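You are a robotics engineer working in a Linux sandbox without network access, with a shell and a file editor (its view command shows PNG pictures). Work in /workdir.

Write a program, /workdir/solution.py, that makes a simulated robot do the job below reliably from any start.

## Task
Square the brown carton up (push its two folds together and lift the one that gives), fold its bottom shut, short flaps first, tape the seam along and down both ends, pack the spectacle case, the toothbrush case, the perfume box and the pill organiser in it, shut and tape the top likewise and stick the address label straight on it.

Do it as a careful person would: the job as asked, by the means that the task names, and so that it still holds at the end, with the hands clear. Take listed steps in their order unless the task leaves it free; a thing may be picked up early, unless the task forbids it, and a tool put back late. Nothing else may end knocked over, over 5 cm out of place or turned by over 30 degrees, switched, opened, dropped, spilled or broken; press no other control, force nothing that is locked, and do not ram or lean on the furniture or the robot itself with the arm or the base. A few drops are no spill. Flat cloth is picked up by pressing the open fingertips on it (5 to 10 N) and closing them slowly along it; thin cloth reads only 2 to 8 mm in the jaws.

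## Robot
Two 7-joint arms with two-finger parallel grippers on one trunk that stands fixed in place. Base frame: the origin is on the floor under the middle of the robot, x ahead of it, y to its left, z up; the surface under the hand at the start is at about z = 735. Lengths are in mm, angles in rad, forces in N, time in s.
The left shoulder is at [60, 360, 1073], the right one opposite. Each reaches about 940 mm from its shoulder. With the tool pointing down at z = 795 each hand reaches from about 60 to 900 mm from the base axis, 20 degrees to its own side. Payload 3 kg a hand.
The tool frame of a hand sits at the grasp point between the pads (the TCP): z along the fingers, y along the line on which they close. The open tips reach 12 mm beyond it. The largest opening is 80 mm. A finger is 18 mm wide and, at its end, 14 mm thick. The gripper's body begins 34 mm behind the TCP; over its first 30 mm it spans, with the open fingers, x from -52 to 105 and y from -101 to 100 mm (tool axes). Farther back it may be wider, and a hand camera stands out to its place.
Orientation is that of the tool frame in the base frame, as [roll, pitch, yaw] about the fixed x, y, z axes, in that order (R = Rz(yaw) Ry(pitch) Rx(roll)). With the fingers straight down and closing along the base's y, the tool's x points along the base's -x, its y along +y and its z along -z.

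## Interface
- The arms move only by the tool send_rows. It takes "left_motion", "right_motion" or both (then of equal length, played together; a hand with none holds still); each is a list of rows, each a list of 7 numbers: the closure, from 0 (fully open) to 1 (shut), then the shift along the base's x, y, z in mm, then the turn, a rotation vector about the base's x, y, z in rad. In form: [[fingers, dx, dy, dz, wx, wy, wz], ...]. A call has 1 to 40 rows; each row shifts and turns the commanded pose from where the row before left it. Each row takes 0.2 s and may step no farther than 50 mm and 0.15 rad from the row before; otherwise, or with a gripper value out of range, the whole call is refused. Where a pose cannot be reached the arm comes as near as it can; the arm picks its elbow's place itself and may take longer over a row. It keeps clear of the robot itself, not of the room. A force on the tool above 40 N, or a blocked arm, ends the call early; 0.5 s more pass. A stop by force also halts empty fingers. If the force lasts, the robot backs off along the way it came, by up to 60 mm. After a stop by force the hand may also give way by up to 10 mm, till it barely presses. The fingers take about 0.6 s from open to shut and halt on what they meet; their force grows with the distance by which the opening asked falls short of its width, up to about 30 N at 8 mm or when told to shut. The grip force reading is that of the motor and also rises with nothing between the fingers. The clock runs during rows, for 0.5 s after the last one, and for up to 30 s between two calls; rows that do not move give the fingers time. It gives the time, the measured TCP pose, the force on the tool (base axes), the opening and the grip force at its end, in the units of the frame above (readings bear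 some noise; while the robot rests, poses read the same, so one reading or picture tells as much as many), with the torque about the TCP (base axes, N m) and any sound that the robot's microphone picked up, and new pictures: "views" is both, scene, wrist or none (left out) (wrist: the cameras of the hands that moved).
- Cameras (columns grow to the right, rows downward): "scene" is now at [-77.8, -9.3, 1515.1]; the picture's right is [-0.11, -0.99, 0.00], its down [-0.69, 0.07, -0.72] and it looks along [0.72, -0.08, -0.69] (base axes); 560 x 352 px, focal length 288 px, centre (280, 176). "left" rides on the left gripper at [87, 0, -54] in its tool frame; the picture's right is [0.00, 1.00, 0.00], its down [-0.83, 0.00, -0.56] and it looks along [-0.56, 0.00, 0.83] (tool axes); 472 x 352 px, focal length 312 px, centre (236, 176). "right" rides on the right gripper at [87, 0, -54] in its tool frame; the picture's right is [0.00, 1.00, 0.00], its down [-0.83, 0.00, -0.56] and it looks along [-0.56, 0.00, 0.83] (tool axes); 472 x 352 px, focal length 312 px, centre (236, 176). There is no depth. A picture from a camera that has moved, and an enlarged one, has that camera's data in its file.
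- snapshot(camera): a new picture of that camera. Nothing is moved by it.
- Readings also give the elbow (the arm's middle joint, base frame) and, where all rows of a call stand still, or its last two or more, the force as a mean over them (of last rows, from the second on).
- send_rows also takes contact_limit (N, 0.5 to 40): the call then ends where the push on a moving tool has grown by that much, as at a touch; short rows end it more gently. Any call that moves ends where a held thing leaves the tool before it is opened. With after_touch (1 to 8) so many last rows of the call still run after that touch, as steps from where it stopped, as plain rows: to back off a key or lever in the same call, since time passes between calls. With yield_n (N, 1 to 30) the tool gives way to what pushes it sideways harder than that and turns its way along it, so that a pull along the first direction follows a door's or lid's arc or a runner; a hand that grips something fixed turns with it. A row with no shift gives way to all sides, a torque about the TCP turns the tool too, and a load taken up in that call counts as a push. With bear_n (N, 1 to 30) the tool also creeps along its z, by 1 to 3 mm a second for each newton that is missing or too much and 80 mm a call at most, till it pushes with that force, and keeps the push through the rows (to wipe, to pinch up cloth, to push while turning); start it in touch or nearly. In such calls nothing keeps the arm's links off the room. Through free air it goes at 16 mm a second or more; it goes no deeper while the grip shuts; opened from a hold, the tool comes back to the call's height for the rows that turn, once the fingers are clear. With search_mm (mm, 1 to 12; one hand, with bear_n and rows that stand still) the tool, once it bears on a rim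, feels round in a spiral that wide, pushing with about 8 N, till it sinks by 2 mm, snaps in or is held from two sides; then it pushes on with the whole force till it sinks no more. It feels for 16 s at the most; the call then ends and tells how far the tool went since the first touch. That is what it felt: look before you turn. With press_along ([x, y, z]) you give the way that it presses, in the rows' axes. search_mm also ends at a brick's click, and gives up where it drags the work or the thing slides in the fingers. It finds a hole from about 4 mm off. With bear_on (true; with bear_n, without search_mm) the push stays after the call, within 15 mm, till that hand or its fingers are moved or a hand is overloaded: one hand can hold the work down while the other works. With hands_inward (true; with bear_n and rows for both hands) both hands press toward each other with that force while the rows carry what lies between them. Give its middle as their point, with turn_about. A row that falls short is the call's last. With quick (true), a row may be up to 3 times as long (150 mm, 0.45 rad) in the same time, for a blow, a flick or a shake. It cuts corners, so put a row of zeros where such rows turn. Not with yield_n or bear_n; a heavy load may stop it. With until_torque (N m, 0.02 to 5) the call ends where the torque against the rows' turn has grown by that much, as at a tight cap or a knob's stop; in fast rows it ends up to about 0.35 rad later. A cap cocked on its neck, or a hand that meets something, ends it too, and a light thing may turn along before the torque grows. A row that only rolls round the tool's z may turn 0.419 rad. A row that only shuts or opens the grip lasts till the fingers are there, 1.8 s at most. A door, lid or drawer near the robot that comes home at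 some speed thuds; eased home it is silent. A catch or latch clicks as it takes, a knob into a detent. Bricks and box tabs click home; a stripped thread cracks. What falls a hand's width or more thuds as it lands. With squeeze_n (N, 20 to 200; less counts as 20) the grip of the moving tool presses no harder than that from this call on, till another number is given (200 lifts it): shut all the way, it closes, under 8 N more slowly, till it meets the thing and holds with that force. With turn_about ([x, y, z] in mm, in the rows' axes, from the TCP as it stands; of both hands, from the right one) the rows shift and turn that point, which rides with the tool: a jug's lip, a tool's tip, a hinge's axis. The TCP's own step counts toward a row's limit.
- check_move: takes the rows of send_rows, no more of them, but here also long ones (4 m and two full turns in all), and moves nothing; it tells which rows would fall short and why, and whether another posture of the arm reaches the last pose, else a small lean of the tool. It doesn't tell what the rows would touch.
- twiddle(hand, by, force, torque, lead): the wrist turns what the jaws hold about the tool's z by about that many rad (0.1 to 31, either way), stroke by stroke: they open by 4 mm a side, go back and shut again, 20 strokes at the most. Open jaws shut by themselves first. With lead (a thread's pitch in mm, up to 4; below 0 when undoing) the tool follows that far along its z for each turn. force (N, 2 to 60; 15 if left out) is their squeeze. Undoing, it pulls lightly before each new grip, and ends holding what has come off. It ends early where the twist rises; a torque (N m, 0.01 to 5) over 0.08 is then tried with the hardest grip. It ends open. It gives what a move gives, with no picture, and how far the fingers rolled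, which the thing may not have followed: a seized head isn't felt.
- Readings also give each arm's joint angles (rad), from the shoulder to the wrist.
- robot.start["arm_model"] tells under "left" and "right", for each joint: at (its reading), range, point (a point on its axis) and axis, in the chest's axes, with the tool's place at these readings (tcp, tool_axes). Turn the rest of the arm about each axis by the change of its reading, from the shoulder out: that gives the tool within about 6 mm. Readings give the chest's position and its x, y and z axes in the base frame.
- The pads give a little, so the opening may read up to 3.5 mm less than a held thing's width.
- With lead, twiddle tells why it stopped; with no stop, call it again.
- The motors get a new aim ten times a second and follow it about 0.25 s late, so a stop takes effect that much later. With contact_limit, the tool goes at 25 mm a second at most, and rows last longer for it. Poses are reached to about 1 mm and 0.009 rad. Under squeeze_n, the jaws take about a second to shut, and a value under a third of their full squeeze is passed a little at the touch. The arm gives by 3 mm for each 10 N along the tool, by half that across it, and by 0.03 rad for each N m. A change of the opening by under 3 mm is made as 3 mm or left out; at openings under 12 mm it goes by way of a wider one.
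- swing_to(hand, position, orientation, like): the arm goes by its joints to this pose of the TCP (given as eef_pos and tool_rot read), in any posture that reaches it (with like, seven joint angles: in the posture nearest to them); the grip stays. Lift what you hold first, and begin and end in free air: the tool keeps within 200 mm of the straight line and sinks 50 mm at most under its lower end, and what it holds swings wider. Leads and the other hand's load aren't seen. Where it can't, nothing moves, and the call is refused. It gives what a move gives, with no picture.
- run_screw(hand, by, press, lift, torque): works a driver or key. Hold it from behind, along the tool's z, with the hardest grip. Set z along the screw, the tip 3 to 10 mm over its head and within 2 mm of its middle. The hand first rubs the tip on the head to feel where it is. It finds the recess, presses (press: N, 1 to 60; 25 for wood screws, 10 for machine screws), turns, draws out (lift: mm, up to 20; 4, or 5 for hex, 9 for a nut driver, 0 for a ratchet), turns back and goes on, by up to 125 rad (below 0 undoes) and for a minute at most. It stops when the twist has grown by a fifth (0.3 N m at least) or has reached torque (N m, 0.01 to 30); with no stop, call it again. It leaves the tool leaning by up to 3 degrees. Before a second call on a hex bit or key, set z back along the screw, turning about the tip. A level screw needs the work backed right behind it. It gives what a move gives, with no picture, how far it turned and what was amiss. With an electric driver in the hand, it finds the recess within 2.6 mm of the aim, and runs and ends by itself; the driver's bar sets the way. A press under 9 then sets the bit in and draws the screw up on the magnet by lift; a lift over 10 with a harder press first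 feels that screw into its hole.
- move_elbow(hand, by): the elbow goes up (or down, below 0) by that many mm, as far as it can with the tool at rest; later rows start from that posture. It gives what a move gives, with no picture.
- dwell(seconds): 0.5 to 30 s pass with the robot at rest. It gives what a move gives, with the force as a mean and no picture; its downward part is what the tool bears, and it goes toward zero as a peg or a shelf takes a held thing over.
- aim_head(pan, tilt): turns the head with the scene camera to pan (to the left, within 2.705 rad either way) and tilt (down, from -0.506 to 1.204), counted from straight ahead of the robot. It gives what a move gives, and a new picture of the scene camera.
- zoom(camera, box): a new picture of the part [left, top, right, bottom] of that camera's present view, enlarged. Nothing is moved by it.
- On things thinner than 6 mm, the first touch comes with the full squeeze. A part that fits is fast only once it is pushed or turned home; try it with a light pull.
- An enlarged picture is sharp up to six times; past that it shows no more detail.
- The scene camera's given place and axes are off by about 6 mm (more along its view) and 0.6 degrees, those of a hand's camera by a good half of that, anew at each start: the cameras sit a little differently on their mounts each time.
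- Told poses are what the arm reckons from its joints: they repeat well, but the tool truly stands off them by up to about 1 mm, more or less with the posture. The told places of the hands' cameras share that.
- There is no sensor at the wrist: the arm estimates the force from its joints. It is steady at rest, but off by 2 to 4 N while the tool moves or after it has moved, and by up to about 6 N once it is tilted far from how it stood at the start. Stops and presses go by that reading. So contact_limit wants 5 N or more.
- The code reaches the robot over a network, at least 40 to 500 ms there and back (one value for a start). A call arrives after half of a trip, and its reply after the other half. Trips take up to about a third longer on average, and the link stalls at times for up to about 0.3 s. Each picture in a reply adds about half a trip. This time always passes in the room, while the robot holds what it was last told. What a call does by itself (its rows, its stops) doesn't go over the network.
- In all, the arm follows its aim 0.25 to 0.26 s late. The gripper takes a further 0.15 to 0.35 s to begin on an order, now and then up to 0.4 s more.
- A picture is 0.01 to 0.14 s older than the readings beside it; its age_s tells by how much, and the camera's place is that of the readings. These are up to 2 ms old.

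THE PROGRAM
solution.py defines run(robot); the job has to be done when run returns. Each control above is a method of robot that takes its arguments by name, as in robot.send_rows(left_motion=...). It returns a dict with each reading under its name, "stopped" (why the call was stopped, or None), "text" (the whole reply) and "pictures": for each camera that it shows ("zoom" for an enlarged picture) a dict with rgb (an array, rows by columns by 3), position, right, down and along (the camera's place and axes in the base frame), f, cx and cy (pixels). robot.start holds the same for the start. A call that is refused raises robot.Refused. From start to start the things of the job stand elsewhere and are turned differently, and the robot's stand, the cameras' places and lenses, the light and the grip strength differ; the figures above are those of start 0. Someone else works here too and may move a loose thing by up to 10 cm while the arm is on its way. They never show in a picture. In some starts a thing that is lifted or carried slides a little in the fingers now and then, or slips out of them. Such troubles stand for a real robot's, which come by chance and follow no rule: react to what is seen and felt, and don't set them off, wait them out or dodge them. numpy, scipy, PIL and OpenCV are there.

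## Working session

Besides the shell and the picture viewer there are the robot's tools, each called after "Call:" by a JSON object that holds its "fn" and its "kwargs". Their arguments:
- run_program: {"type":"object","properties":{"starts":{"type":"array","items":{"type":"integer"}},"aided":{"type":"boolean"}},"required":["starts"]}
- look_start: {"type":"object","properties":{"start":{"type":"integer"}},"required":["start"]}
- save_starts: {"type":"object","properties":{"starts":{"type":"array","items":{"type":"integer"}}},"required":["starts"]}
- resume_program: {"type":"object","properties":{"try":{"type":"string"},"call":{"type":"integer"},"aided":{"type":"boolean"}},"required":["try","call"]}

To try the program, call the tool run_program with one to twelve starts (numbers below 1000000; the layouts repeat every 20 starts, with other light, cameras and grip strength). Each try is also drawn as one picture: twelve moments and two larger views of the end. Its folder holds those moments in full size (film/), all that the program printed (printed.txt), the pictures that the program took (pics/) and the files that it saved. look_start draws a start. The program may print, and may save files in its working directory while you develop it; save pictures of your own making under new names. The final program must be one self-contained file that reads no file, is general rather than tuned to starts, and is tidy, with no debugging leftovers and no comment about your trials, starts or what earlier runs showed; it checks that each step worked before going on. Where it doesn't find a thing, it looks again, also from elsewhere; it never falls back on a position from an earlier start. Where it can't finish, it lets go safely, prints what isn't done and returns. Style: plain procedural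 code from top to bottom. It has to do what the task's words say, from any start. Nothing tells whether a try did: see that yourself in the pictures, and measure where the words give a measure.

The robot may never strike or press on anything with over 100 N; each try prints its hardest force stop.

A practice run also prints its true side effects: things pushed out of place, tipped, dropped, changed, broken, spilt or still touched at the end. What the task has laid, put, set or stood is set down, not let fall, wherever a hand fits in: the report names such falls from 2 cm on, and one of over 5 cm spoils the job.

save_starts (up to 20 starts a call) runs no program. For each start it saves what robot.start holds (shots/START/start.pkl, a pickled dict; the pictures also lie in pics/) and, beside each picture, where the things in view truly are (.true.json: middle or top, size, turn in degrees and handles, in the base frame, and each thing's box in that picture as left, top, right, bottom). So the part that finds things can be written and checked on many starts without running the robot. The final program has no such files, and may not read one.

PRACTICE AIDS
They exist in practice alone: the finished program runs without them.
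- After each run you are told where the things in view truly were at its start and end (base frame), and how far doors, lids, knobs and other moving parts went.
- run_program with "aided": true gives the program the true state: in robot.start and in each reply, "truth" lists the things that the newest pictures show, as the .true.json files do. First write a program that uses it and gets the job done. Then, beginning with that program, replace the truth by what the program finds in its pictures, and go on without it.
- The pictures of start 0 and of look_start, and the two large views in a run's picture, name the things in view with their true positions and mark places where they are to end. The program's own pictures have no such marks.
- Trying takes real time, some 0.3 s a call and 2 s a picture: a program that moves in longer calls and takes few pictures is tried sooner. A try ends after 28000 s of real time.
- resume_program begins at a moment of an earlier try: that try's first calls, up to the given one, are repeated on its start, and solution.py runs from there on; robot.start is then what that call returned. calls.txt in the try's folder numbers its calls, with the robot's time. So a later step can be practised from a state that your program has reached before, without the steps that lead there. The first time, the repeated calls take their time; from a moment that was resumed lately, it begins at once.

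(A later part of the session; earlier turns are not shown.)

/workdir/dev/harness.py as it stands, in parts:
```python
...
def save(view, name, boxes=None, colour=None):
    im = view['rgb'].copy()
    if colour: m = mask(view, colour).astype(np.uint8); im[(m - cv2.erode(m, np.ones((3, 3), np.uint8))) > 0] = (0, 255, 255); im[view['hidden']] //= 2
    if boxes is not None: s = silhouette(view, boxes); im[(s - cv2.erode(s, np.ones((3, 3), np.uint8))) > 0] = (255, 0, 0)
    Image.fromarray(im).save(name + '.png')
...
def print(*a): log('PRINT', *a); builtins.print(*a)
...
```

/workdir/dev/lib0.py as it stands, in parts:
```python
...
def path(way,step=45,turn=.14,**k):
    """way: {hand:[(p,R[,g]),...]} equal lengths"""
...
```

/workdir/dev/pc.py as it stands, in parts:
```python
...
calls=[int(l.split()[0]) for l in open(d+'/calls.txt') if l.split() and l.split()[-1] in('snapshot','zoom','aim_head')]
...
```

Call:
{"fn": "run_program", "kwargs": {"starts": [100,101,102,103,104,105,106,107,108,109,110,111]}}

```text
start 100: the program ran to its end; ended at 1106 s after 559 calls; force stops 0; side effects: none; picture: runs/138_start100/film.png
truly, at the start (base frame, mm): brown carton middle [703.0, -30.0, 737.0], turned -99.0 degrees; spectacle case middle [616.0, 215.0, 752.0], turned -89.0 degrees; brown carton inside top [659.0, -24.0, 823.0], turned -99.0 degrees; toothbrush case middle [669.0, -424.0, 748.0], turned -88.0 degrees; perfume box middle [706.0, 298.0, 753.0], turned -166.0 degrees; pill organiser middle [606.0, -430.0, 746.0], turned 81.0 degrees; address label middle [848.0, 165.0, 810.0], turned -89.0 degrees; brown carton back bottom flap middle [585.0, -184.0, 747.0], turned to 0.0 degrees (shut 90.0, open 0.0); brown carton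 left bottom flap middle [619.0, 18.0, 744.0], turned to 0.0 degrees (shut 90.0, open 0.0); label feeder middle [874.0, 165.0, 772.0], turned -89.0 degrees; brown carton left wall middle [708.0, 4.0, 744.0], turned to 2.0 degrees (shut 90.0, open 0.0); brown carton front bottom flap middle [610.0, -16.0, 737.0], turned to 0.0 degrees (shut 90.0, open 0.0); brown carton back wall middle [678.0, -198.0, 747.0], turned to 178.0 degrees (shut 90.0, open 0.0); brown carton left top flap middle [797.0, -9.0, 744.0], turned to 0.0 degrees (shut 90.0, open 0.0); brown carton front top flap middle [796.0, -44.0, 737.0], turned to 0.0 degrees (shut 90.0, open 0.0); brown carton back top flap middle [770.0, -212.0, 747.0], turned to 0.0 degrees (shut 90.0, open 0.0)
truly, at the end (base frame, mm): brown carton middle [758.0, -48.0, 787.0], turned -54.0 degrees; address label middle [651.0, -127.0, 840.0], turned -143.0 degrees
truly, parts that move: brown carton back bottom flap turns from 90 (shut) to 0 (open) degrees: 0 at the start, -0.6 to 90.3 on the way, 90 at the end; brown carton left bottom flap turns from 90 (shut) to 0 (open) degrees: 0 at the start, 0 to 97.7 on the way, 89.7 at the end; brown carton left wall turns from 90 (shut) to 0 (open) degrees: 2 at the start, 2 to 111.2 on the way, 89.8 at the end; brown carton front bottom flap turns from 90 (shut) to 0 (open) degrees: 0 at the start, -1.5 to 90.3 on the way, 90 at the end; brown carton back wall turns from 90 (shut) to 0 (open) degrees: 178 at the start, 68.8 to 178 on the way, 90.2 at the end; brown carton left top flap turns from 90 (shut) to 0 (open) degrees: 0 at the start, 0 to 94.3 on the way, 89.9 at the end; brown carton front top flap turns from 90 (shut) to 0 (open) degrees: 0 at the start, -68.8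 to 90.3 on the way, 90.2 at the end; brown carton back top flap turns from 90 (shut) to 0 (open) degrees: 0 at the start, -70 to 90.3 on the way, 90.2 at the end
Trying again, because the fingers missed the perfume box
The carton is packed, taped and labelled.

start 101: the program ran to its end; ended at 1113 s after 533 calls; force stops 0; side effects: none; picture: runs/138_start101/film.png
truly, at the start (base frame, mm): brown carton middle [689.0, 52.0, 737.0], turned -82.0 degrees; spectacle case middle [638.0, 292.0, 752.0], turned -79.0 degrees; brown carton inside top [645.0, 46.0, 823.0], turned -82.0 degrees; toothbrush case middle [706.0, -333.0, 748.0], turned -93.0 degrees; perfume box middle [745.0, 278.0, 753.0], turned 81.0 degrees; pill organiser middle [620.0, -339.0, 746.0], turned 113.0 degrees; address label middle [872.0, 321.0, 810.0], turned -108.0 degrees; brown carton back bottom flap middle [619.0, -129.0, 747.0], turned to 0.0 degrees (shut 90.0, open 0.0); brown carton right bottom flap middle [628.0, -163.0, 740.0], turned to -0.0 degrees (shut 90.0, open 0.0); brown carton back wall middle [712.0, -116.0, 747.0], turned to 178.0 degrees (shut 90.0, open 0.0); brown carton front bottom flap middle [596.0, 39.0, 737.0], turned to 0.0 degrees (shut 90.0, open 0.0); brown carton left bottom flap middle [595.0, 74.0, 744.0], turned to 0.0 degrees (shut 90.0, open 0.0); brown carton left wall middle [684.0, 87.0, 744.0], turned to 2.0 degrees (shut 90.0, open 0.0); brown carton back top flap middle [805.0, -103.0, 747.0], turned to 0.0 degrees (shut 90.0, open 0.0); brown carton front top flap middle [782.0, 65.0, 737.0], turned to 0.0 degrees (shut 90.0, open 0.0); brown carton left top flap middle [773.0, 99.0, 744.0], turned to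 0.0 degrees (shut 90.0, open 0.0)
truly, at the end (base frame, mm): brown carton middle [754.0, 29.0, 787.0], turned -50.0 degrees; address label middle [651.0, -56.0, 840.0], turned -140.0 degrees
truly, parts that move: brown carton back bottom flap turns from 90 (shut) to 0 (open) degrees: 0 at the start, -0.7 to 90.3 on the way, 90 at the end; brown carton right bottom flap turns from 90 (shut) to 0 (open) degrees: -0 at the start, -0.1 to 92.4 on the way, 89.7 at the end; brown carton back wall turns from 90 (shut) to 0 (open) degrees: 178 at the start, 71.3 to 178 on the way, 90.1 at the end; brown carton front bottom flap turns from 90 (shut) to 0 (open) degrees: 0 at the start, -1.3 to 90.3 on the way, 90 at the end; brown carton left bottom flap turns from 90 (shut) to 0 (open) degrees: 0 at the start, 0 to 98.1 on the way, 89.7 at the end; brown carton left wall turns from 90 (shut) to 0 (open) degrees: 2 at the start, 2 to 108.7 on the way, 89.9 at the end; brown carton back top flap turns from 90 (shut) to 0 (open) degrees: 0 at the start, -70.2 to 90.3 on the way, 90.2 at the end; brown carton front top flap turns from 90 (shut) to 0 (open) degrees: 0 at the start, -67.6 to 90.3 on the way, 90.2 at the end
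The carton is packed, taped and labelled.

start 102: the program ran to its end; ended at 1030 s after 558 calls; force stops 0; side effects: none; picture: runs/138_start102/film.png
truly, at the start (base frame, mm): brown carton middle [698.0, 14.0, 737.0], turned -77.0 degrees; spectacle case middle [678.0, 262.0, 752.0], turned -82.0 degrees; brown carton inside top [655.0, 3.0, 823.0], turned -77.0 degrees; toothbrush case middle [794.0, -379.0, 748.0], turned -77.0 degrees; perfume box middle [797.0, 283.0, 753.0], turned 127.0 degrees; pill organiser middle [706.0, -405.0, 746.0], turned 109.0 degrees; address label middle [898.0, 250.0, 810.0], turned -89.0 degrees; brown carton back bottom flap middle [646.0, -173.0, 747.0], turned to 0.0 degrees (shut 90.0, open 0.0); brown carton back wall middle [737.0, -152.0, 747.0], turned to 178.0 degrees (shut 90.0, open 0.0); brown carton front bottom flap middle [607.0, -8.0, 737.0], turned to 0.0 degrees (shut 90.0, open 0.0); brown carton left bottom flap middle [603.0, 27.0, 744.0], turned to 0.0 degrees (shut 90.0, open 0.0); brown carton left wall middle [690.0, 48.0, 744.0], turned to 2.0 degrees (shut 90.0, open 0.0); brown carton back top flap middle [829.0, -130.0, 747.0], turned to 0.0 degrees (shut 90.0, open 0.0); brown carton left top flap middle [778.0, 68.0, 744.0], turned to 0.0 degrees (shut 90.0, open 0.0); brown carton front top flap middle [790.0, 35.0, 737.0], turned to 0.0 degrees (shut 90.0, open 0.0); label feeder middle [924.0, 250.0, 772.0], turned -89.0 degrees
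truly, at the end (base frame, mm): brown carton middle [757.0, -36.0, 787.0], turned -53.0 degrees; address label middle [655.0, -120.0, 840.0], turned -142.0 degrees
truly, parts that move: brown carton back bottom flap turns from 90 (shut) to 0 (open) degrees: 0 at the start, -0.4 to 90.3 on the way, 90 at the end; brown carton back wall turns from 90 (shut) to 0 (open) degrees: 178 at the start, 51.9 to 178 on the way, 90.4 at the end; brown carton front bottom flap turns from 90 (shut) to 0 (open) degrees: 0 at the start, -1 to 90.3 on the way, 90 at the end; brown carton left bottom flap turns from 90 (shut) to 0 (open) degrees: 0 at the start, 0 to 100.7 on the way, 89.7 at the end; brown carton left wall turns from 90 (shut) to 0 (open) degrees: 2 at the start, 2 to 128.1 on the way, 89.6 at the end; brown carton back top flap turns from 90 (shut) to 0 (open) degrees: 0 at the start, -71.1 to 90.3 on the way, 90.2 at the end; brown carton left top flap turns from 90 (shut) to 0 (open) degrees: 0 at the start, 0 to 96.2 on the way, 89.9 at the end; brown carton front top flap turns from 90 (shut) to 0 (open) degrees: 0 at the start, -69.9 to 90.3 on the way, 90.2 at the end
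The carton is packed, taped and labelled.

start 103: the program ran to its end; ended at 928 s after 501 calls; force stops 0; side effects: none; picture: runs/138_start103/film.png
truly, at the start (base frame, mm): brown carton middle [737.0, 53.0, 737.0], turned -90.0 degrees; spectacle case middle [622.0, 313.0, 752.0], turned -88.0 degrees; brown carton inside top [692.0, 53.0, 823.0], turned -90.0 degrees; toothbrush case middle [692.0, -372.0, 748.0], turned -92.0 degrees; perfume box middle [723.0, 221.0, 753.0], turned -14.0 degrees; pill organiser middle [617.0, -357.0, 746.0], turned -93.0 degrees; address label middle [837.0, 313.0, 810.0], turned -90.0 degrees; brown carton left bottom flap middle [647.0, 88.0, 744.0], turned to 0.0 degrees (shut 90.0, open 0.0); brown carton back bottom flap middle [643.0, -117.0, 747.0], turned to 0.0 degrees (shut 90.0, open 0.0); brown carton front bottom flap middle [643.0, 53.0, 737.0], turned to 0.0 degrees (shut 90.0, open 0.0); brown carton left wall middle [737.0, 88.0, 744.0], turned to 2.0 degrees (shut 90.0, open 0.0); brown carton back wall middle [737.0, -117.0, 747.0], turned to 178.0 degrees (shut 90.0, open 0.0); label feeder middle [863.0, 313.0, 772.0], turned -90.0 degrees; brown carton left top flap middle [827.0, 88.0, 744.0], turned to 0.0 degrees (shut 90.0, open 0.0); brown carton front top flap middle [831.0, 53.0, 737.0], turned to 0.0 degrees (shut 90.0, open 0.0); brown carton back top flap middle [831.0, -117.0, 747.0], turned to 0.0 degrees (shut 90.0, open 0.0)
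truly, at the end (base frame, mm): brown carton middle [755.0, 28.0, 787.0], turned -50.0 degrees; address label middle [655.0, -58.0, 840.0], turned -140.0 degrees
truly, parts that move: brown carton left bottom flap turns from 90 (shut) to 0 (open) degrees: 0 at the start, 0 to 98.3 on the way, 89.7 at the end; brown carton back bottom flap turns from 90 (shut) to 0 (open) degrees: 0 at the start, -1.2 to 90.3 on the way, 90 at the end; brown carton front bottom flap turns from 90 (shut) to 0 (open) degrees: 0 at the start, -1.2 to 90.3 on the way, 90 at the end; brown carton left wall turns from 90 (shut) to 0 (open) degrees: 2 at the start, 2 to 128.8 on the way, 89.8 at the end; brown carton back wall turns from 90 (shut) to 0 (open) degrees: 178 at the start, 51.2 to 178 on the way, 90.2 at the end; brown carton left top flap turns from 90 (shut) to 0 (open) degrees: 0 at the start, 0 to 95.2 on the way, 89.9 at the end; brown carton front top flap turns from 90 (shut) to 0 (open) degrees: 0 at the start, -66.6 to 90.3 on the way, 90.2 at the end; brown carton back top flap turns from 90 (shut) to 0 (open) degrees: 0 at the start, -70.4 to 90.3 on the way, 90.2 at the end
The carton is packed, taped and labelled.

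start 104: the program ran to its end; ended at 1142 s after 522 calls; force stops 0; side effects: none; picture: runs/138_start104/film.png
truly, at the start (base frame, mm): brown carton middle [705.0, 61.0, 737.0], turned -91.0 degrees; spectacle case middle [610.0, 357.0, 752.0], turned -79.0 degrees; brown carton inside top [660.0, 62.0, 823.0], turned -91.0 degrees; toothbrush case middle [692.0, -372.0, 748.0], turned -92.0 degrees; perfume box middle [723.0, 288.0, 753.0], turned -150.0 degrees; pill organiser middle [628.0, -419.0, 746.0], turned -95.0 degrees; address label middle [882.0, 314.0, 810.0], turned -84.0 degrees; brown carton back wall middle [701.0, -109.0, 747.0], turned to 178.0 degrees (shut 90.0, open 0.0); brown carton back bottom flap middle [607.0, -107.0, 747.0], turned to 0.0 degrees (shut 90.0, open 0.0); brown carton back top flap middle [795.0, -111.0, 747.0], turned to 0.0 degrees (shut 90.0, open 0.0); brown carton left bottom flap middle [616.0, 98.0, 744.0], turned to 0.0 degrees (shut 90.0, open 0.0); brown carton front bottom flap middle [611.0, 63.0, 737.0], turned to 0.0 degrees (shut 90.0, open 0.0); brown carton left wall middle [706.0, 96.0, 744.0], turned to 2.0 degrees (shut 90.0, open 0.0); red tape gun middle [834.0, -445.0, 764.0], turned -74.0 degrees; brown carton front top flap middle [799.0, 59.0, 737.0], turned to 0.0 degrees (shut 90.0, open 0.0); brown carton left top flap middle [796.0, 94.0, 744.0], turned to 0.0 degrees (shut 90.0, open 0.0)
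truly, at the end (base frame, mm): brown carton middle [755.0, 19.0, 787.0], turned -49.0 degrees; address label middle [654.0, -67.0, 840.0], turned -139.0 degrees
truly, parts that move: brown carton back wall turns from 90 (shut) to 0 (open) degrees: 178 at the start, 71.5 to 178 on the way, 90.1 at the end; brown carton back bottom flap turns from 90 (shut) to 0 (open) degrees: 0 at the start, -0.6 to 90.3 on the way, 90 at the end; brown carton back top flap turns from 90 (shut) to 0 (open) degrees: 0 at the start, -69.7 to 90.3 on the way, 90.1 at the end; brown carton left bottom flap turns from 90 (shut) to 0 (open) degrees: 0 at the start, 0 to 98.7 on the way, 89.7 at the end; brown carton front bottom flap turns from 90 (shut) to 0 (open) degrees: 0 at the start, -1.5 to 90.3 on the way, 90 at the end; brown carton left wall turns from 90 (shut) to 0 (open) degrees: 2 at the start, 2 to 108.5 on the way, 89.9 at the end; brown carton front top flap turns from 90 (shut) to 0 (open) degrees: 0 at the start, -71.5 to 90.3 on the way, 90.1 at the end; brown carton left top flap turns from 90 (shut) to 0 (open) degrees: 0 at the start, 0 to 96.7 on the way, 89.9 at the end
The carton is packed, taped and labelled.

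start 105: the program ran to its end; ended at 1251 s after 560 calls; force stops 0; side effects: none; picture: runs/138_start105/film.png
truly, at the start (base frame, mm): brown carton middle [659.0, 58.0, 737.0], turned -89.0 degrees; spectacle case middle [626.0, 357.0, 752.0], turned -88.0 degrees; brown carton inside top [614.0, 57.0, 823.0], turned -89.0 degrees; toothbrush case middle [686.0, -412.0, 748.0], turned 80.0 degrees; perfume box middle [719.0, 303.0, 753.0], turned -91.0 degrees; pill organiser middle [605.0, -299.0, 746.0], turned -81.0 degrees; address label middle [820.0, 357.0, 810.0], turned -109.0 degrees; brown carton left wall middle [658.0, 93.0, 744.0], turned to 2.0 degrees (shut 90.0, open 0.0); brown carton left bottom flap middle [568.0, 92.0, 744.0], turned to 0.0 degrees (shut 90.0, open 0.0); label feeder middle [844.0, 349.0, 772.0], turned -109.0 degrees; brown carton left top flap middle [748.0, 95.0, 744.0], turned to 0.0 degrees (shut 90.0, open 0.0); brown carton front bottom flap middle [565.0, 56.0, 737.0], turned to 0.0 degrees (shut 90.0, open 0.0); brown carton back bottom flap middle [569.0, -114.0, 747.0], turned to 0.0 degrees (shut 90.0, open 0.0); brown carton front top flap middle [753.0, 60.0, 737.0], turned to 0.0 degrees (shut 90.0, open 0.0); brown carton back wall middle [663.0, -111.0, 747.0], turned to 178.0 degrees (shut 90.0, open 0.0); brown carton back top flap middle [756.0, -109.0, 747.0], turned to 0.0 degrees (shut 90.0, open 0.0)
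truly, at the end (base frame, mm): brown carton middle [754.0, 21.0, 787.0], turned -51.0 degrees; address label middle [651.0, -64.0, 840.0], turned -141.0 degrees
truly, parts that move: brown carton left wall turns from 90 (shut) to 0 (open) degrees: 2 at the start, 2 to 129.1 on the way, 89.9 at the end; brown carton left bottom flap turns from 90 (shut) to 0 (open) degrees: 0 at the start, 0 to 99.8 on the way, 89.7 at the end; brown carton left top flap turns from 90 (shut) to 0 (open) degrees: 0 at the start, -0.1 to 94.6 on the way, 89.9 at the end; brown carton front bottom flap turns from 90 (shut) to 0 (open) degrees: 0 at the start, -1.5 to 90.3 on the way, 90 at the end; brown carton back bottom flap turns from 90 (shut) to 0 (open) degrees: 0 at the start, 0 to 90.3 on the way, 90 at the end; brown carton front top flap turns from 90 (shut) to 0 (open) degrees: 0 at the start, -69.8 to 90.3 on the way, 90.1 at the end; brown carton back wall turns from 90 (shut) to 0 (open) degrees: 178 at the start, 50.9 to 178 on the way, 90.1 at the end; brown carton back top flap turns from 90 (shut) to 0 (open) degrees: 0 at the start, -69.8 to 90.3 on the way, 90.1 at the end
Trying again, because a move was stopped: stopped in row 5 (left hand): the held thing left the tool; the commanded pose is now the measured one
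The carton is packed, taped and labelled.

start 106: the program ran to its end; ended at 1178 s after 534 calls; force stops 0; side effects: none; picture: runs/138_start106/film.png
truly, at the start (base frame, mm): brown carton middle [702.0, -13.0, 737.0], turned -76.0 degrees; spectacle case middle [710.0, 220.0, 752.0], turned -112.0 degrees; brown carton inside top [658.0, -24.0, 823.0], turned -76.0 degrees; toothbrush case middle [742.0, -467.0, 748.0], turned -99.0 degrees; perfume box middle [781.0, 355.0, 753.0], turned -163.0 degrees; pill organiser middle [658.0, -460.0, 746.0], turned 71.0 degrees; address label middle [888.0, 249.0, 810.0], turned -80.0 degrees; brown carton back bottom flap middle [652.0, -200.0, 747.0], turned to 0.0 degrees (shut 90.0, open 0.0); brown carton back wall middle [743.0, -178.0, 747.0], turned to 178.0 degrees (shut 90.0, open 0.0); brown carton front bottom flap middle [611.0, -36.0, 737.0], turned to 0.0 degrees (shut 90.0, open 0.0); brown carton left bottom flap middle [606.0, -1.0, 744.0], turned to 0.0 degrees (shut 90.0, open 0.0); brown carton back top flap middle [834.0, -155.0, 747.0], turned to 0.0 degrees (shut 90.0, open 0.0); brown carton left wall middle [693.0, 21.0, 744.0], turned to 2.0 degrees (shut 90.0, open 0.0); brown carton left top flap middle [780.0, 43.0, 744.0], turned to 0.0 degrees (shut 90.0, open 0.0); brown carton front top flap middle [793.0, 10.0, 737.0], turned to 0.0 degrees (shut 90.0, open 0.0)
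truly, at the end (base frame, mm): brown carton middle [758.0, -32.0, 787.0], turned -54.0 degrees; address label middle [650.0, -108.0, 840.0], turned -145.0 degrees
truly, parts that move: brown carton back bottom flap turns from 90 (shut) to 0 (open) degrees: 0 at the start, -1.1 to 90.3 on the way, 90 at the end; brown carton back wall turns from 90 (shut) to 0 (open) degrees: 178 at the start, 50.6 to 178 on the way, 90.2 at the end; brown carton front bottom flap turns from 90 (shut) to 0 (open) degrees: 0 at the start, -0.6 to 90.3 on the way, 90 at the end; brown carton left bottom flap turns from 90 (shut) to 0 (open) degrees: 0 at the start, 0 to 99.9 on the way, 89.7 at the end; brown carton back top flap turns from 90 (shut) to 0 (open) degrees: 0 at the start, -72.2 to 90.3 on the way, 90.2 at the end; brown carton left wall turns from 90 (shut) to 0 (open) degrees: 2 at the start, 2 to 129.4 on the way, 89.8 at the end; brown carton left top flap turns from 90 (shut) to 0 (open) degrees: 0 at the start, 0 to 97.5 on the way, 89.9 at the end; brown carton front top flap turns from 90 (shut) to 0 (open) degrees: 0 at the start, -70.8 to 90.3 on the way, 90.1 at the end
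The carton is packed, taped and labelled.

start 107: the program ran to its end; ended at 1064 s after 526 calls; force stops 0; side effects: none; picture: runs/138_start107/film.png
truly, at the start (base frame, mm): brown carton middle [737.0, -47.0, 737.0], turned -90.0 degrees; spectacle case middle [641.0, 293.0, 752.0], turned -9.0 degrees; brown carton inside top [692.0, -47.0, 823.0], turned -90.0 degrees; toothbrush case middle [705.0, -534.0, 748.0], turned -80.0 degrees; perfume box middle [734.0, 127.0, 753.0], turned 114.0 degrees; pill organiser middle [622.0, -515.0, 746.0], turned -107.0 degrees; address label middle [837.0, 213.0, 810.0], turned -90.0 degrees; brown carton back bottom flap middle [643.0, -217.0, 747.0], turned to 0.0 degrees (shut 90.0, open 0.0); brown carton right bottom flap middle [647.0, -252.0, 740.0], turned to -0.0 degrees (shut 90.0, open 0.0); brown carton left bottom flap middle [647.0, -12.0, 744.0], turned to 0.0 degrees (shut 90.0, open 0.0); label feeder middle [863.0, 213.0, 772.0], turned -90.0 degrees; brown carton left wall middle [737.0, -12.0, 744.0], turned to 2.0 degrees (shut 90.0, open 0.0); brown carton front bottom flap middle [643.0, -47.0, 737.0], turned to 0.0 degrees (shut 90.0, open 0.0); brown carton back wall middle [737.0, -217.0, 747.0], turned to 178.0 degrees (shut 90.0, open 0.0); brown carton left top flap middle [827.0, -12.0, 744.0], turned to 0.0 degrees (shut 90.0, open 0.0)
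truly, at the end (base frame, mm): brown carton middle [758.0, -46.0, 787.0], turned -54.0 degrees; address label middle [650.0, -122.0, 840.0], turned -142.0 degrees
truly, parts that move: brown carton back bottom flap turns from 90 (shut) to 0 (open) degrees: 0 at the start, -0.9 to 90.3 on the way, 90 at the end; brown carton right bottom flap turns from 90 (shut) to 0 (open) degrees: -0 at the start, -0 to 92.3 on the way, 89.7 at the end; brown carton left bottom flap turns from 90 (shut) to 0 (open) degrees: 0 at the start, 0 to 99 on the way, 89.7 at the end; brown carton left wall turns from 90 (shut) to 0 (open) degrees: 2 at the start, 2 to 129.7 on the way, 89.8 at the end; brown carton front bottom flap turns from 90 (shut) to 0 (open) degrees: 0 at the start, -1.5 to 90.3 on the way, 90 at the end; brown carton back wall turns from 90 (shut) to 0 (open) degrees: 178 at the start, 50.3 to 178 on the way, 90.2 at the end; brown carton left top flap turns from 90 (shut) to 0 (open) degrees: 0 at the start, 0 to 94 on the way, 89.9 at the end; brown carton front top flap turns from 90 (shut) to 0 (open) degrees: 0 at the start, -67.5 to 90.3 on the way, 90.2 at the end
Trying again, because a move was stopped: stopped in row 6 (right hand): the held thing left the tool; the commanded pose is now the measured one
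The carton is packed, taped and labelled.

start 108: the program ran to its end; ended at 1106 s after 604 calls; force stops 0; side effects: none; picture: runs/138_start108/film.png
truly, at the start (base frame, mm): brown carton middle [750.0, -22.0, 737.0], turned -89.0 degrees; spectacle case middle [754.0, 335.0, 752.0], turned -20.0 degrees; brown carton inside top [706.0, -23.0, 823.0], turned -89.0 degrees; toothbrush case middle [756.0, -414.0, 748.0], turned -89.0 degrees; perfume box middle [745.0, 177.0, 753.0], turned -102.0 degrees; pill organiser middle [652.0, -378.0, 746.0], turned -102.0 degrees; address label middle [908.0, 299.0, 810.0], turned -73.0 degrees; brown carton back bottom flap middle [660.0, -194.0, 747.0], turned to 0.0 degrees (shut 90.0, open 0.0); brown carton back wall middle [754.0, -191.0, 747.0], turned to 178.0 degrees (shut 90.0, open 0.0); brown carton front bottom flap middle [656.0, -24.0, 737.0], turned to 0.0 degrees (shut 90.0, open 0.0); brown carton left bottom flap middle [659.0, 11.0, 744.0], turned to 0.0 degrees (shut 90.0, open 0.0); brown carton back top flap middle [848.0, -189.0, 747.0], turned to 0.0 degrees (shut 90.0, open 0.0); brown carton left wall middle [749.0, 13.0, 744.0], turned to 2.0 degrees (shut 90.0, open 0.0)
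truly, at the end (base frame, mm): brown carton middle [759.0, -33.0, 787.0], turned -53.0 degrees; address label middle [654.0, -111.0, 840.0], turned -142.0 degrees
truly, parts that move: brown carton back bottom flap turns from 90 (shut) to 0 (open) degrees: 0 at the start, -0.7 to 90.3 on the way, 90 at the end; brown carton back wall turns from 90 (shut) to 0 (open) degrees: 178 at the start, 50.6 to 178 on the way, 90.2 at the end; brown carton front bottom flap turns from 90 (shut) to 0 (open) degrees: 0 at the start, -1.1 to 90.3 on the way, 90 at the end; brown carton left bottom flap turns from 90 (shut) to 0 (open) degrees: 0 at the start, 0 to 98.1 on the way, 89.7 at the end; brown carton back top flap turns from 90 (shut) to 0 (open) degrees: 0 at the start, -70.8 to 90.3 on the way, 90.2 at the end; brown carton left wall turns from 90 (shut) to 0 (open) degrees: 2 at the start, 2 to 129.4 on the way, 89.8 at the end; brown carton left top flap turns from 90 (shut) to 0 (open) degrees: 0 at the start, 0 to 94.8 on the way, 89.9 at the end; brown carton front top flap turns from 90 (shut) to 0 (open) degrees: 0 at the start, -70.4 to 90.3 on the way, 90.2 at the end
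Trying again, because a move was stopped: stopped in row 6 (right hand): the held thing left the tool; the commanded pose is now the measured one
Trying again, because a move was stopped: stopped in row 4 (right hand): the held thing left the tool; the commanded pose is now the measured one
The carton is packed, taped and labelled.

start 109: the program ran to its end; ended at 914 s after 494 calls; force stops 0; side effects: none; picture: runs/138_start109/film.png
truly, at the start (base frame, mm): brown carton middle [737.0, 53.0, 737.0], turned -90.0 degrees; spectacle case middle [595.0, 297.0, 752.0], turned -89.0 degrees; brown carton inside top [692.0, 53.0, 823.0], turned -90.0 degrees; toothbrush case middle [692.0, -372.0, 748.0], turned -92.0 degrees; perfume box middle [735.0, 301.0, 753.0], turned 102.0 degrees; pill organiser middle [617.0, -357.0, 746.0], turned -93.0 degrees; address label middle [837.0, 313.0, 810.0], turned -90.0 degrees; brown carton back bottom flap middle [643.0, -117.0, 747.0], turned to 0.0 degrees (shut 90.0, open 0.0); brown carton back wall middle [737.0, -117.0, 747.0], turned to 178.0 degrees (shut 90.0, open 0.0); brown carton left bottom flap middle [647.0, 88.0, 744.0], turned to 0.0 degrees (shut 90.0, open 0.0); brown carton back top flap middle [831.0, -117.0, 747.0], turned to 0.0 degrees (shut 90.0, open 0.0); brown carton front bottom flap middle [643.0, 53.0, 737.0], turned to 0.0 degrees (shut 90.0, open 0.0); brown carton left wall middle [737.0, 88.0, 744.0], turned to 2.0 degrees (shut 90.0, open 0.0); red tape gun middle [846.0, -396.0, 764.0], turned -80.0 degrees; label feeder middle [863.0, 313.0, 772.0], turned -90.0 degrees; brown carton front top flap middle [831.0, 53.0, 737.0], turned to 0.0 degrees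 (shut 90.0, open 0.0)
truly, at the end (base frame, mm): brown carton middle [755.0, 30.0, 787.0], turned -51.0 degrees; address label middle [653.0, -52.0, 840.0], turned -141.0 degrees
truly, parts that move: brown carton back bottom flap turns from 90 (shut) to 0 (open) degrees: 0 at the start, -0.5 to 90.3 on the way, 90 at the end; brown carton back wall turns from 90 (shut) to 0 (open) degrees: 178 at the start, 51 to 178 on the way, 90.2 at the end; brown carton left bottom flap turns from 90 (shut) to 0 (open) degrees: 0 at the start, 0 to 96.8 on the way, 89.7 at the end; brown carton back top flap turns from 90 (shut) to 0 (open) degrees: 0 at the start, -69.3 to 90.3 on the way, 90.2 at the end; brown carton front bottom flap turns from 90 (shut) to 0 (open) degrees: 0 at the start, -1.5 to 90.3 on the way, 90 at the end; brown carton left wall turns from 90 (shut) to 0 (open) degrees: 2 at the start, 2 to 129 on the way, 89.8 at the end; brown carton front top flap turns from 90 (shut) to 0 (open) degrees: 0 at the start, -66.3 to 90.3 on the way, 90.2 at the end; brown carton left top flap turns from 90 (shut) to 0 (open) degrees: 0 at the start, -0.4 to 94.9 on the way, 89.9 at the end
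The carton is packed, taped and labelled.

start 110: the program ran to its end; ended at 981 s after 536 calls; force stops 0; side effects: none; picture: runs/138_start110/film.png
truly, at the start (base frame, mm): brown carton middle [691.0, -17.0, 737.0], turned -85.0 degrees; spectacle case middle [685.0, 354.0, 752.0], turned 160.0 degrees; brown carton inside top [647.0, -21.0, 823.0], turned -85.0 degrees; toothbrush case middle [740.0, -427.0, 748.0], turned -84.0 degrees; perfume box middle [740.0, 189.0, 753.0], turned 49.0 degrees; pill organiser middle [671.0, -442.0, 746.0], turned -92.0 degrees; address label middle [901.0, 306.0, 810.0], turned -96.0 degrees; brown carton back bottom flap middle [611.0, -194.0, 747.0], turned to 0.0 degrees (shut 90.0, open 0.0); brown carton back wall middle [705.0, -187.0, 747.0], turned to 178.0 degrees (shut 90.0, open 0.0); brown carton front bottom flap middle [597.0, -25.0, 737.0], turned to 0.0 degrees (shut 90.0, open 0.0); brown carton left bottom flap middle [598.0, 10.0, 744.0], turned to 0.0 degrees (shut 90.0, open 0.0); brown carton back top flap middle [798.0, -179.0, 747.0], turned to 0.0 degrees (shut 90.0, open 0.0); brown carton left wall middle [688.0, 18.0, 744.0], turned to 2.0 degrees (shut 90.0, open 0.0); brown carton front top flap middle [784.0, -10.0, 737.0], turned to 0.0 degrees (shut 90.0, open 0.0); brown carton left top flap middle [778.0, 25.0, 744.0], turned to 0.0 degrees (shut 90.0, open 0.0)
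truly, at the end (base frame, mm): brown carton middle [757.0, -32.0, 787.0], turned -54.0 degrees; address label middle [652.0, -109.0, 840.0], turned -145.0 degrees
truly, parts that move: brown carton back bottom flap turns from 90 (shut) to 0 (open) degrees: 0 at the start, -1 to 90.3 on the way, 90 at the end; brown carton back wall turns from 90 (shut) to 0 (open) degrees: 178 at the start, 50.9 to 178 on the way, 90.2 at the end; brown carton front bottom flap turns from 90 (shut) to 0 (open) degrees: 0 at the start, -0.9 to 90.3 on the way, 90 at the end; brown carton left bottom flap turns from 90 (shut) to 0 (open) degrees: 0 at the start, 0 to 98.8 on the way, 89.7 at the end; brown carton back top flap turns from 90 (shut) to 0 (open) degrees: 0 at the start, -71.1 to 90.3 on the way, 90.2 at the end; brown carton left wall turns from 90 (shut) to 0 (open) degrees: 2 at the start, 2 to 129.1 on the way, 89.8 at the end; brown carton front top flap turns from 90 (shut) to 0 (open) degrees: 0 at the start, -68.5 to 90.3 on the way, 90.2 at the end; brown carton left top flap turns from 90 (shut) to 0 (open) degrees: 0 at the start, 0 to 96 on the way, 89.9 at the end
The carton is packed, taped and labelled.

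start 111: the program ran to its end; ended at 1130 s after 516 calls; force stops 0; side effects: none; picture: runs/138_start111/film.png
truly, at the start (base frame, mm): brown carton middle [681.0, 51.0, 737.0], turned -87.0 degrees; spectacle case middle [734.0, 364.0, 752.0], turned 178.0 degrees; brown carton inside top [637.0, 49.0, 823.0], turned -87.0 degrees; toothbrush case middle [699.0, -358.0, 748.0], turned -94.0 degrees; perfume box middle [700.0, 249.0, 753.0], turned -137.0 degrees; pill organiser middle [641.0, -369.0, 746.0], turned -93.0 degrees; address label middle [870.0, 265.0, 810.0], turned -78.0 degrees; brown carton left bottom flap middle [589.0, 81.0, 744.0], turned to 0.0 degrees (shut 90.0, open 0.0); brown carton left wall middle [679.0, 86.0, 744.0], turned to 2.0 degrees (shut 90.0, open 0.0); brown carton front bottom flap middle [588.0, 46.0, 737.0], turned to 0.0 degrees (shut 90.0, open 0.0); brown carton back bottom flap middle [597.0, -124.0, 747.0], turned to 0.0 degrees (shut 90.0, open 0.0); brown carton back wall middle [691.0, -118.0, 747.0], turned to 178.0 degrees (shut 90.0, open 0.0); brown carton left top flap middle [769.0, 92.0, 744.0], turned to 0.0 degrees (shut 90.0, open 0.0); brown carton back top flap middle [785.0, -113.0, 747.0], turned to 0.0 degrees (shut 90.0, open 0.0); brown carton front top flap middle [775.0, 57.0, 737.0], turned to 0.0 degrees (shut 90.0, open 0.0); label feeder middle [895.0, 270.0, 772.0], turned -78.0 degrees
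truly, at the end (base frame, mm): brown carton middle [755.0, 30.0, 787.0], turned -50.0 degrees; address label middle [654.0, -54.0, 840.0], turned -140.0 degrees
truly, parts that move: brown carton left bottom flap turns from 90 (shut) to 0 (open) degrees: 0 at the start, 0 to 97.8 on the way, 89.7 at the end; brown carton left wall turns from 90 (shut) to 0 (open) degrees: 2 at the start, 2 to 129.1 on the way, 89.8 at the end; brown carton front bottom flap turns from 90 (shut) to 0 (open) degrees: 0 at the start, -1.3 to 90.3 on the way, 90 at the end; brown carton back bottom flap turns from 90 (shut) to 0 (open) degrees: 0 at the start, -2.2 to 90.3 on the way, 90 at the end; brown carton back wall turns from 90 (shut) to 0 (open) degrees: 178 at the start, 50.9 to 178 on the way, 90.2 at the end; brown carton left top flap turns from 90 (shut) to 0 (open) degrees: 0 at the start, -0.2 to 95.5 on the way, 89.9 at the end; brown carton back top flap turns from 90 (shut) to 0 (open) degrees: 0 at the start, -70 to 90.3 on the way, 90.2 at the end; brown carton front top flap turns from 90 (shut) to 0 (open) degrees: 0 at the start, -69.3 to 90.3 on the way, 90.2 at the end
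The carton is packed, taped and labelled.
```

View /workdir/runs/138_start100/film.png

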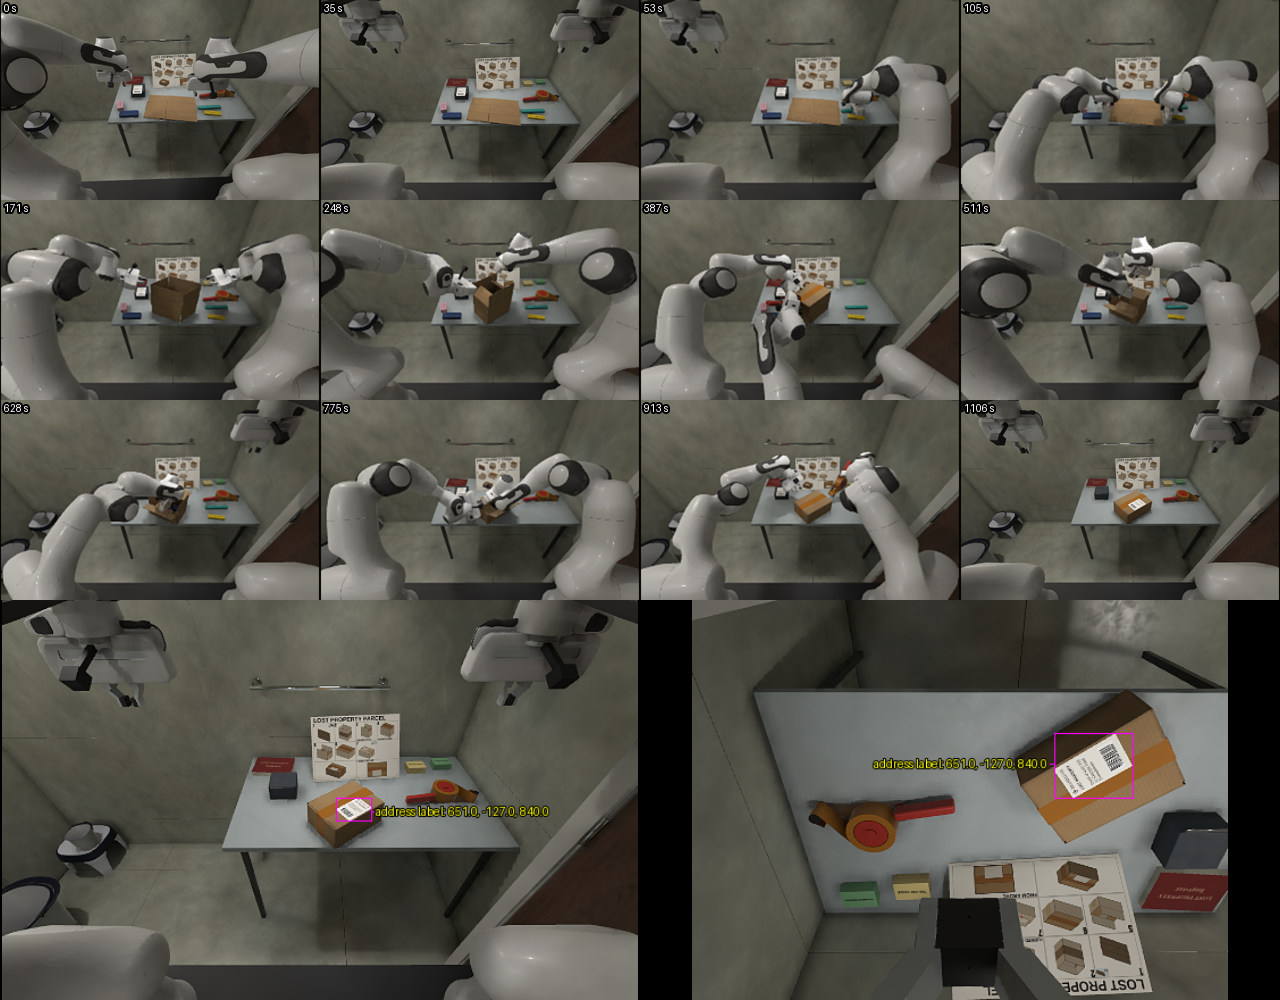

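```bash
cd /workdir && ls runs/138_start100 runs/138_start100/film; ls runs/138_start100/pics | wc -l; sed -n 50,85p runs/138_start101/calls.txt | cut -c1-150; cat dev/pc.py dev/mont.py
```

```text
runs/138_start100:
calls.txt
film
film.png
pics
printed.txt
solution.py

runs/138_start100/film:
00_0s.png
01_35s.png
02_53s.png
03_105s.png
04_171s.png
05_248s.png
06_387s.png
07_511s.png
08_628s.png
09_775s.png
10_913s.png
11_1106s.png
234
50 69.9 s send_rows
51 71.1 s send_rows
52 71.4 s zoom
53 71.9 s snapshot
54 75.4 s swing_to
55 78.6 s swing_to
56 80.1 s send_rows
57 83.9 s swing_to
58 85.4 s send_rows
59 85.8 s zoom
60 86.3 s snapshot
61 86.8 s snapshot
62 88.2 s send_rows
63 90.8 s send_rows
64 92.1 s send_rows
65 93.7 s send_rows
66 96.9 s send_rows
67 99.0 s send_rows
68 103.0 s send_rows
69 106.2 s send_rows
70 111.1 s send_rows
71 114.7 s send_rows
72 116.5 s send_rows
73 121.4 s send_rows
74 123.7 s send_rows
75 127.3 s swing_to
76 130.3 s swing_to
77 130.7 s zoom
78 134.7 s swing_to
79 137.0 s send_rows
80 137.3 s zoom
81 139.6 s send_rows
82 141.2 s send_rows
83 143.9 s send_rows
84 145.5 s send_rows
85 146.7 s send_rows
"""pc.py RUN call... -> picture files of these calls"""
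import sys,glob,os
d='/workdir/runs/'+sys.argv[1]
calls=[int(l.split()[0]) for l in open(d+'/calls.txt') if l.split() and l.split()[-1] in('snapshot','zoom','aim_head')]
pics=sorted([p for p in glob.glob(d+'/pics/*.png') if not os.path.basename(p).startswith('000')],key=lambda p:int(os.path.basename(p).split('_')[0]))
m=dict(zip(calls,pics))
print(*[m[min(m,key=lambda c:abs(c-int(a)))] for a in sys.argv[2:]])
import sys
from PIL import Image, ImageDraw
def mont(files,out,cols=2,scale=1.0,label=True):
    ims=[Image.open(f).convert('RGB') for f in files]
    if scale!=1: ims=[i.resize((int(i.width*scale),int(i.height*scale)),Image.LANCZOS) for i in ims]
    w=max(i.width for i in ims);h=max(i.height for i in ims)
    rows=(len(ims)+cols-1)//cols
    M=Image.new('RGB',(w*cols,h*rows))
    for k,i in enumerate(ims):
        if label: ImageDraw.Draw(i).text((3,3),files[k].split('/')[-1],fill=(255,255,0))
        M.paste(i,((k%cols)*w,(k//cols)*h))
    M.save(out)
if __name__=='__main__':
    mont(sys.argv[3:],'/workdir/m.png',int(sys.argv[1]),float(sys.argv[2]))
```

```bash
cd /workdir && cat > dev/ends.py <<'E'
import sys,glob,os
sys.path.insert(0,'/workdir/dev')
from PIL import Image, ImageDraw
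ims=[]
for d in sorted(glob.glob('/workdir/runs/%s_*'%sys.argv[1])):
    p=sorted(glob.glob(d+'/pics/*.png'),key=lambda p:int(os.path.basename(p).split('_')[0]))
    im=Image.open(p[int(sys.argv[2]) if len(sys.argv)>2 else -2]).convert('RGB').resize((448,282),Image.LANCZOS); ImageDraw.Draw(im).text((3,3),os.path.basename(d),fill=(255,255,0)); ims.append(im)
M=Image.new('RGB',(448*3,282*((len(ims)+2)//3)))
for k,i in enumerate(ims): M.paste(i,(k%3*448,k//3*282))
M.save('/workdir/m.png')
E
python3 dev/ends.py 138
```

```text
(no output)
```

View /workdir/m.png

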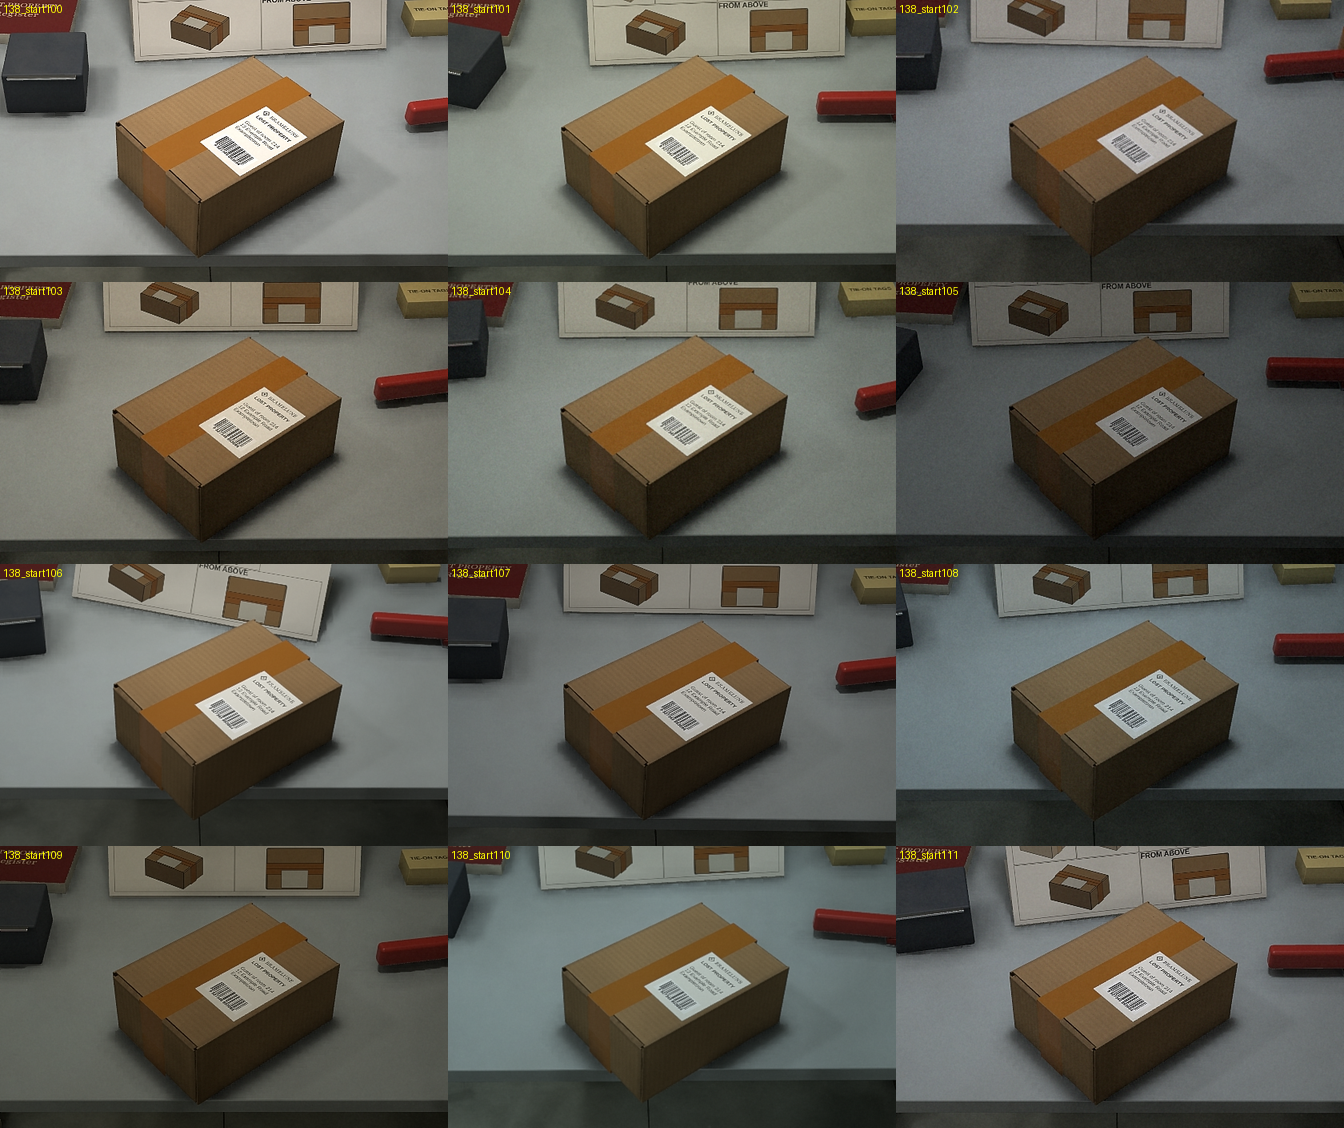

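```bash
cd /workdir && cat > /tmp/sq.py <<'E'
import sys,glob,subprocess
out=[]
for r in sys.argv[1:]:
    L=[l.split() for l in open('/workdir/runs/%s/calls.txt'%r) if l.split()]
    n=0
    for i,l in enumerate(L):
        n=n+1 if l[-1]=='send_rows' else 0
        if n==13: break
    z=[l[0] for l in L[i:] if l[-1]=='zoom'][:3]
    out+=subprocess.check_output(['python3','/workdir/dev/pc.py',r]+z).decode().split()
print(*out)
E
python3 dev/mont.py 3 .75 $(python3 /tmp/sq.py 138_start100 138_start101 138_start104 138_start103)
```

```text
(no output)
```

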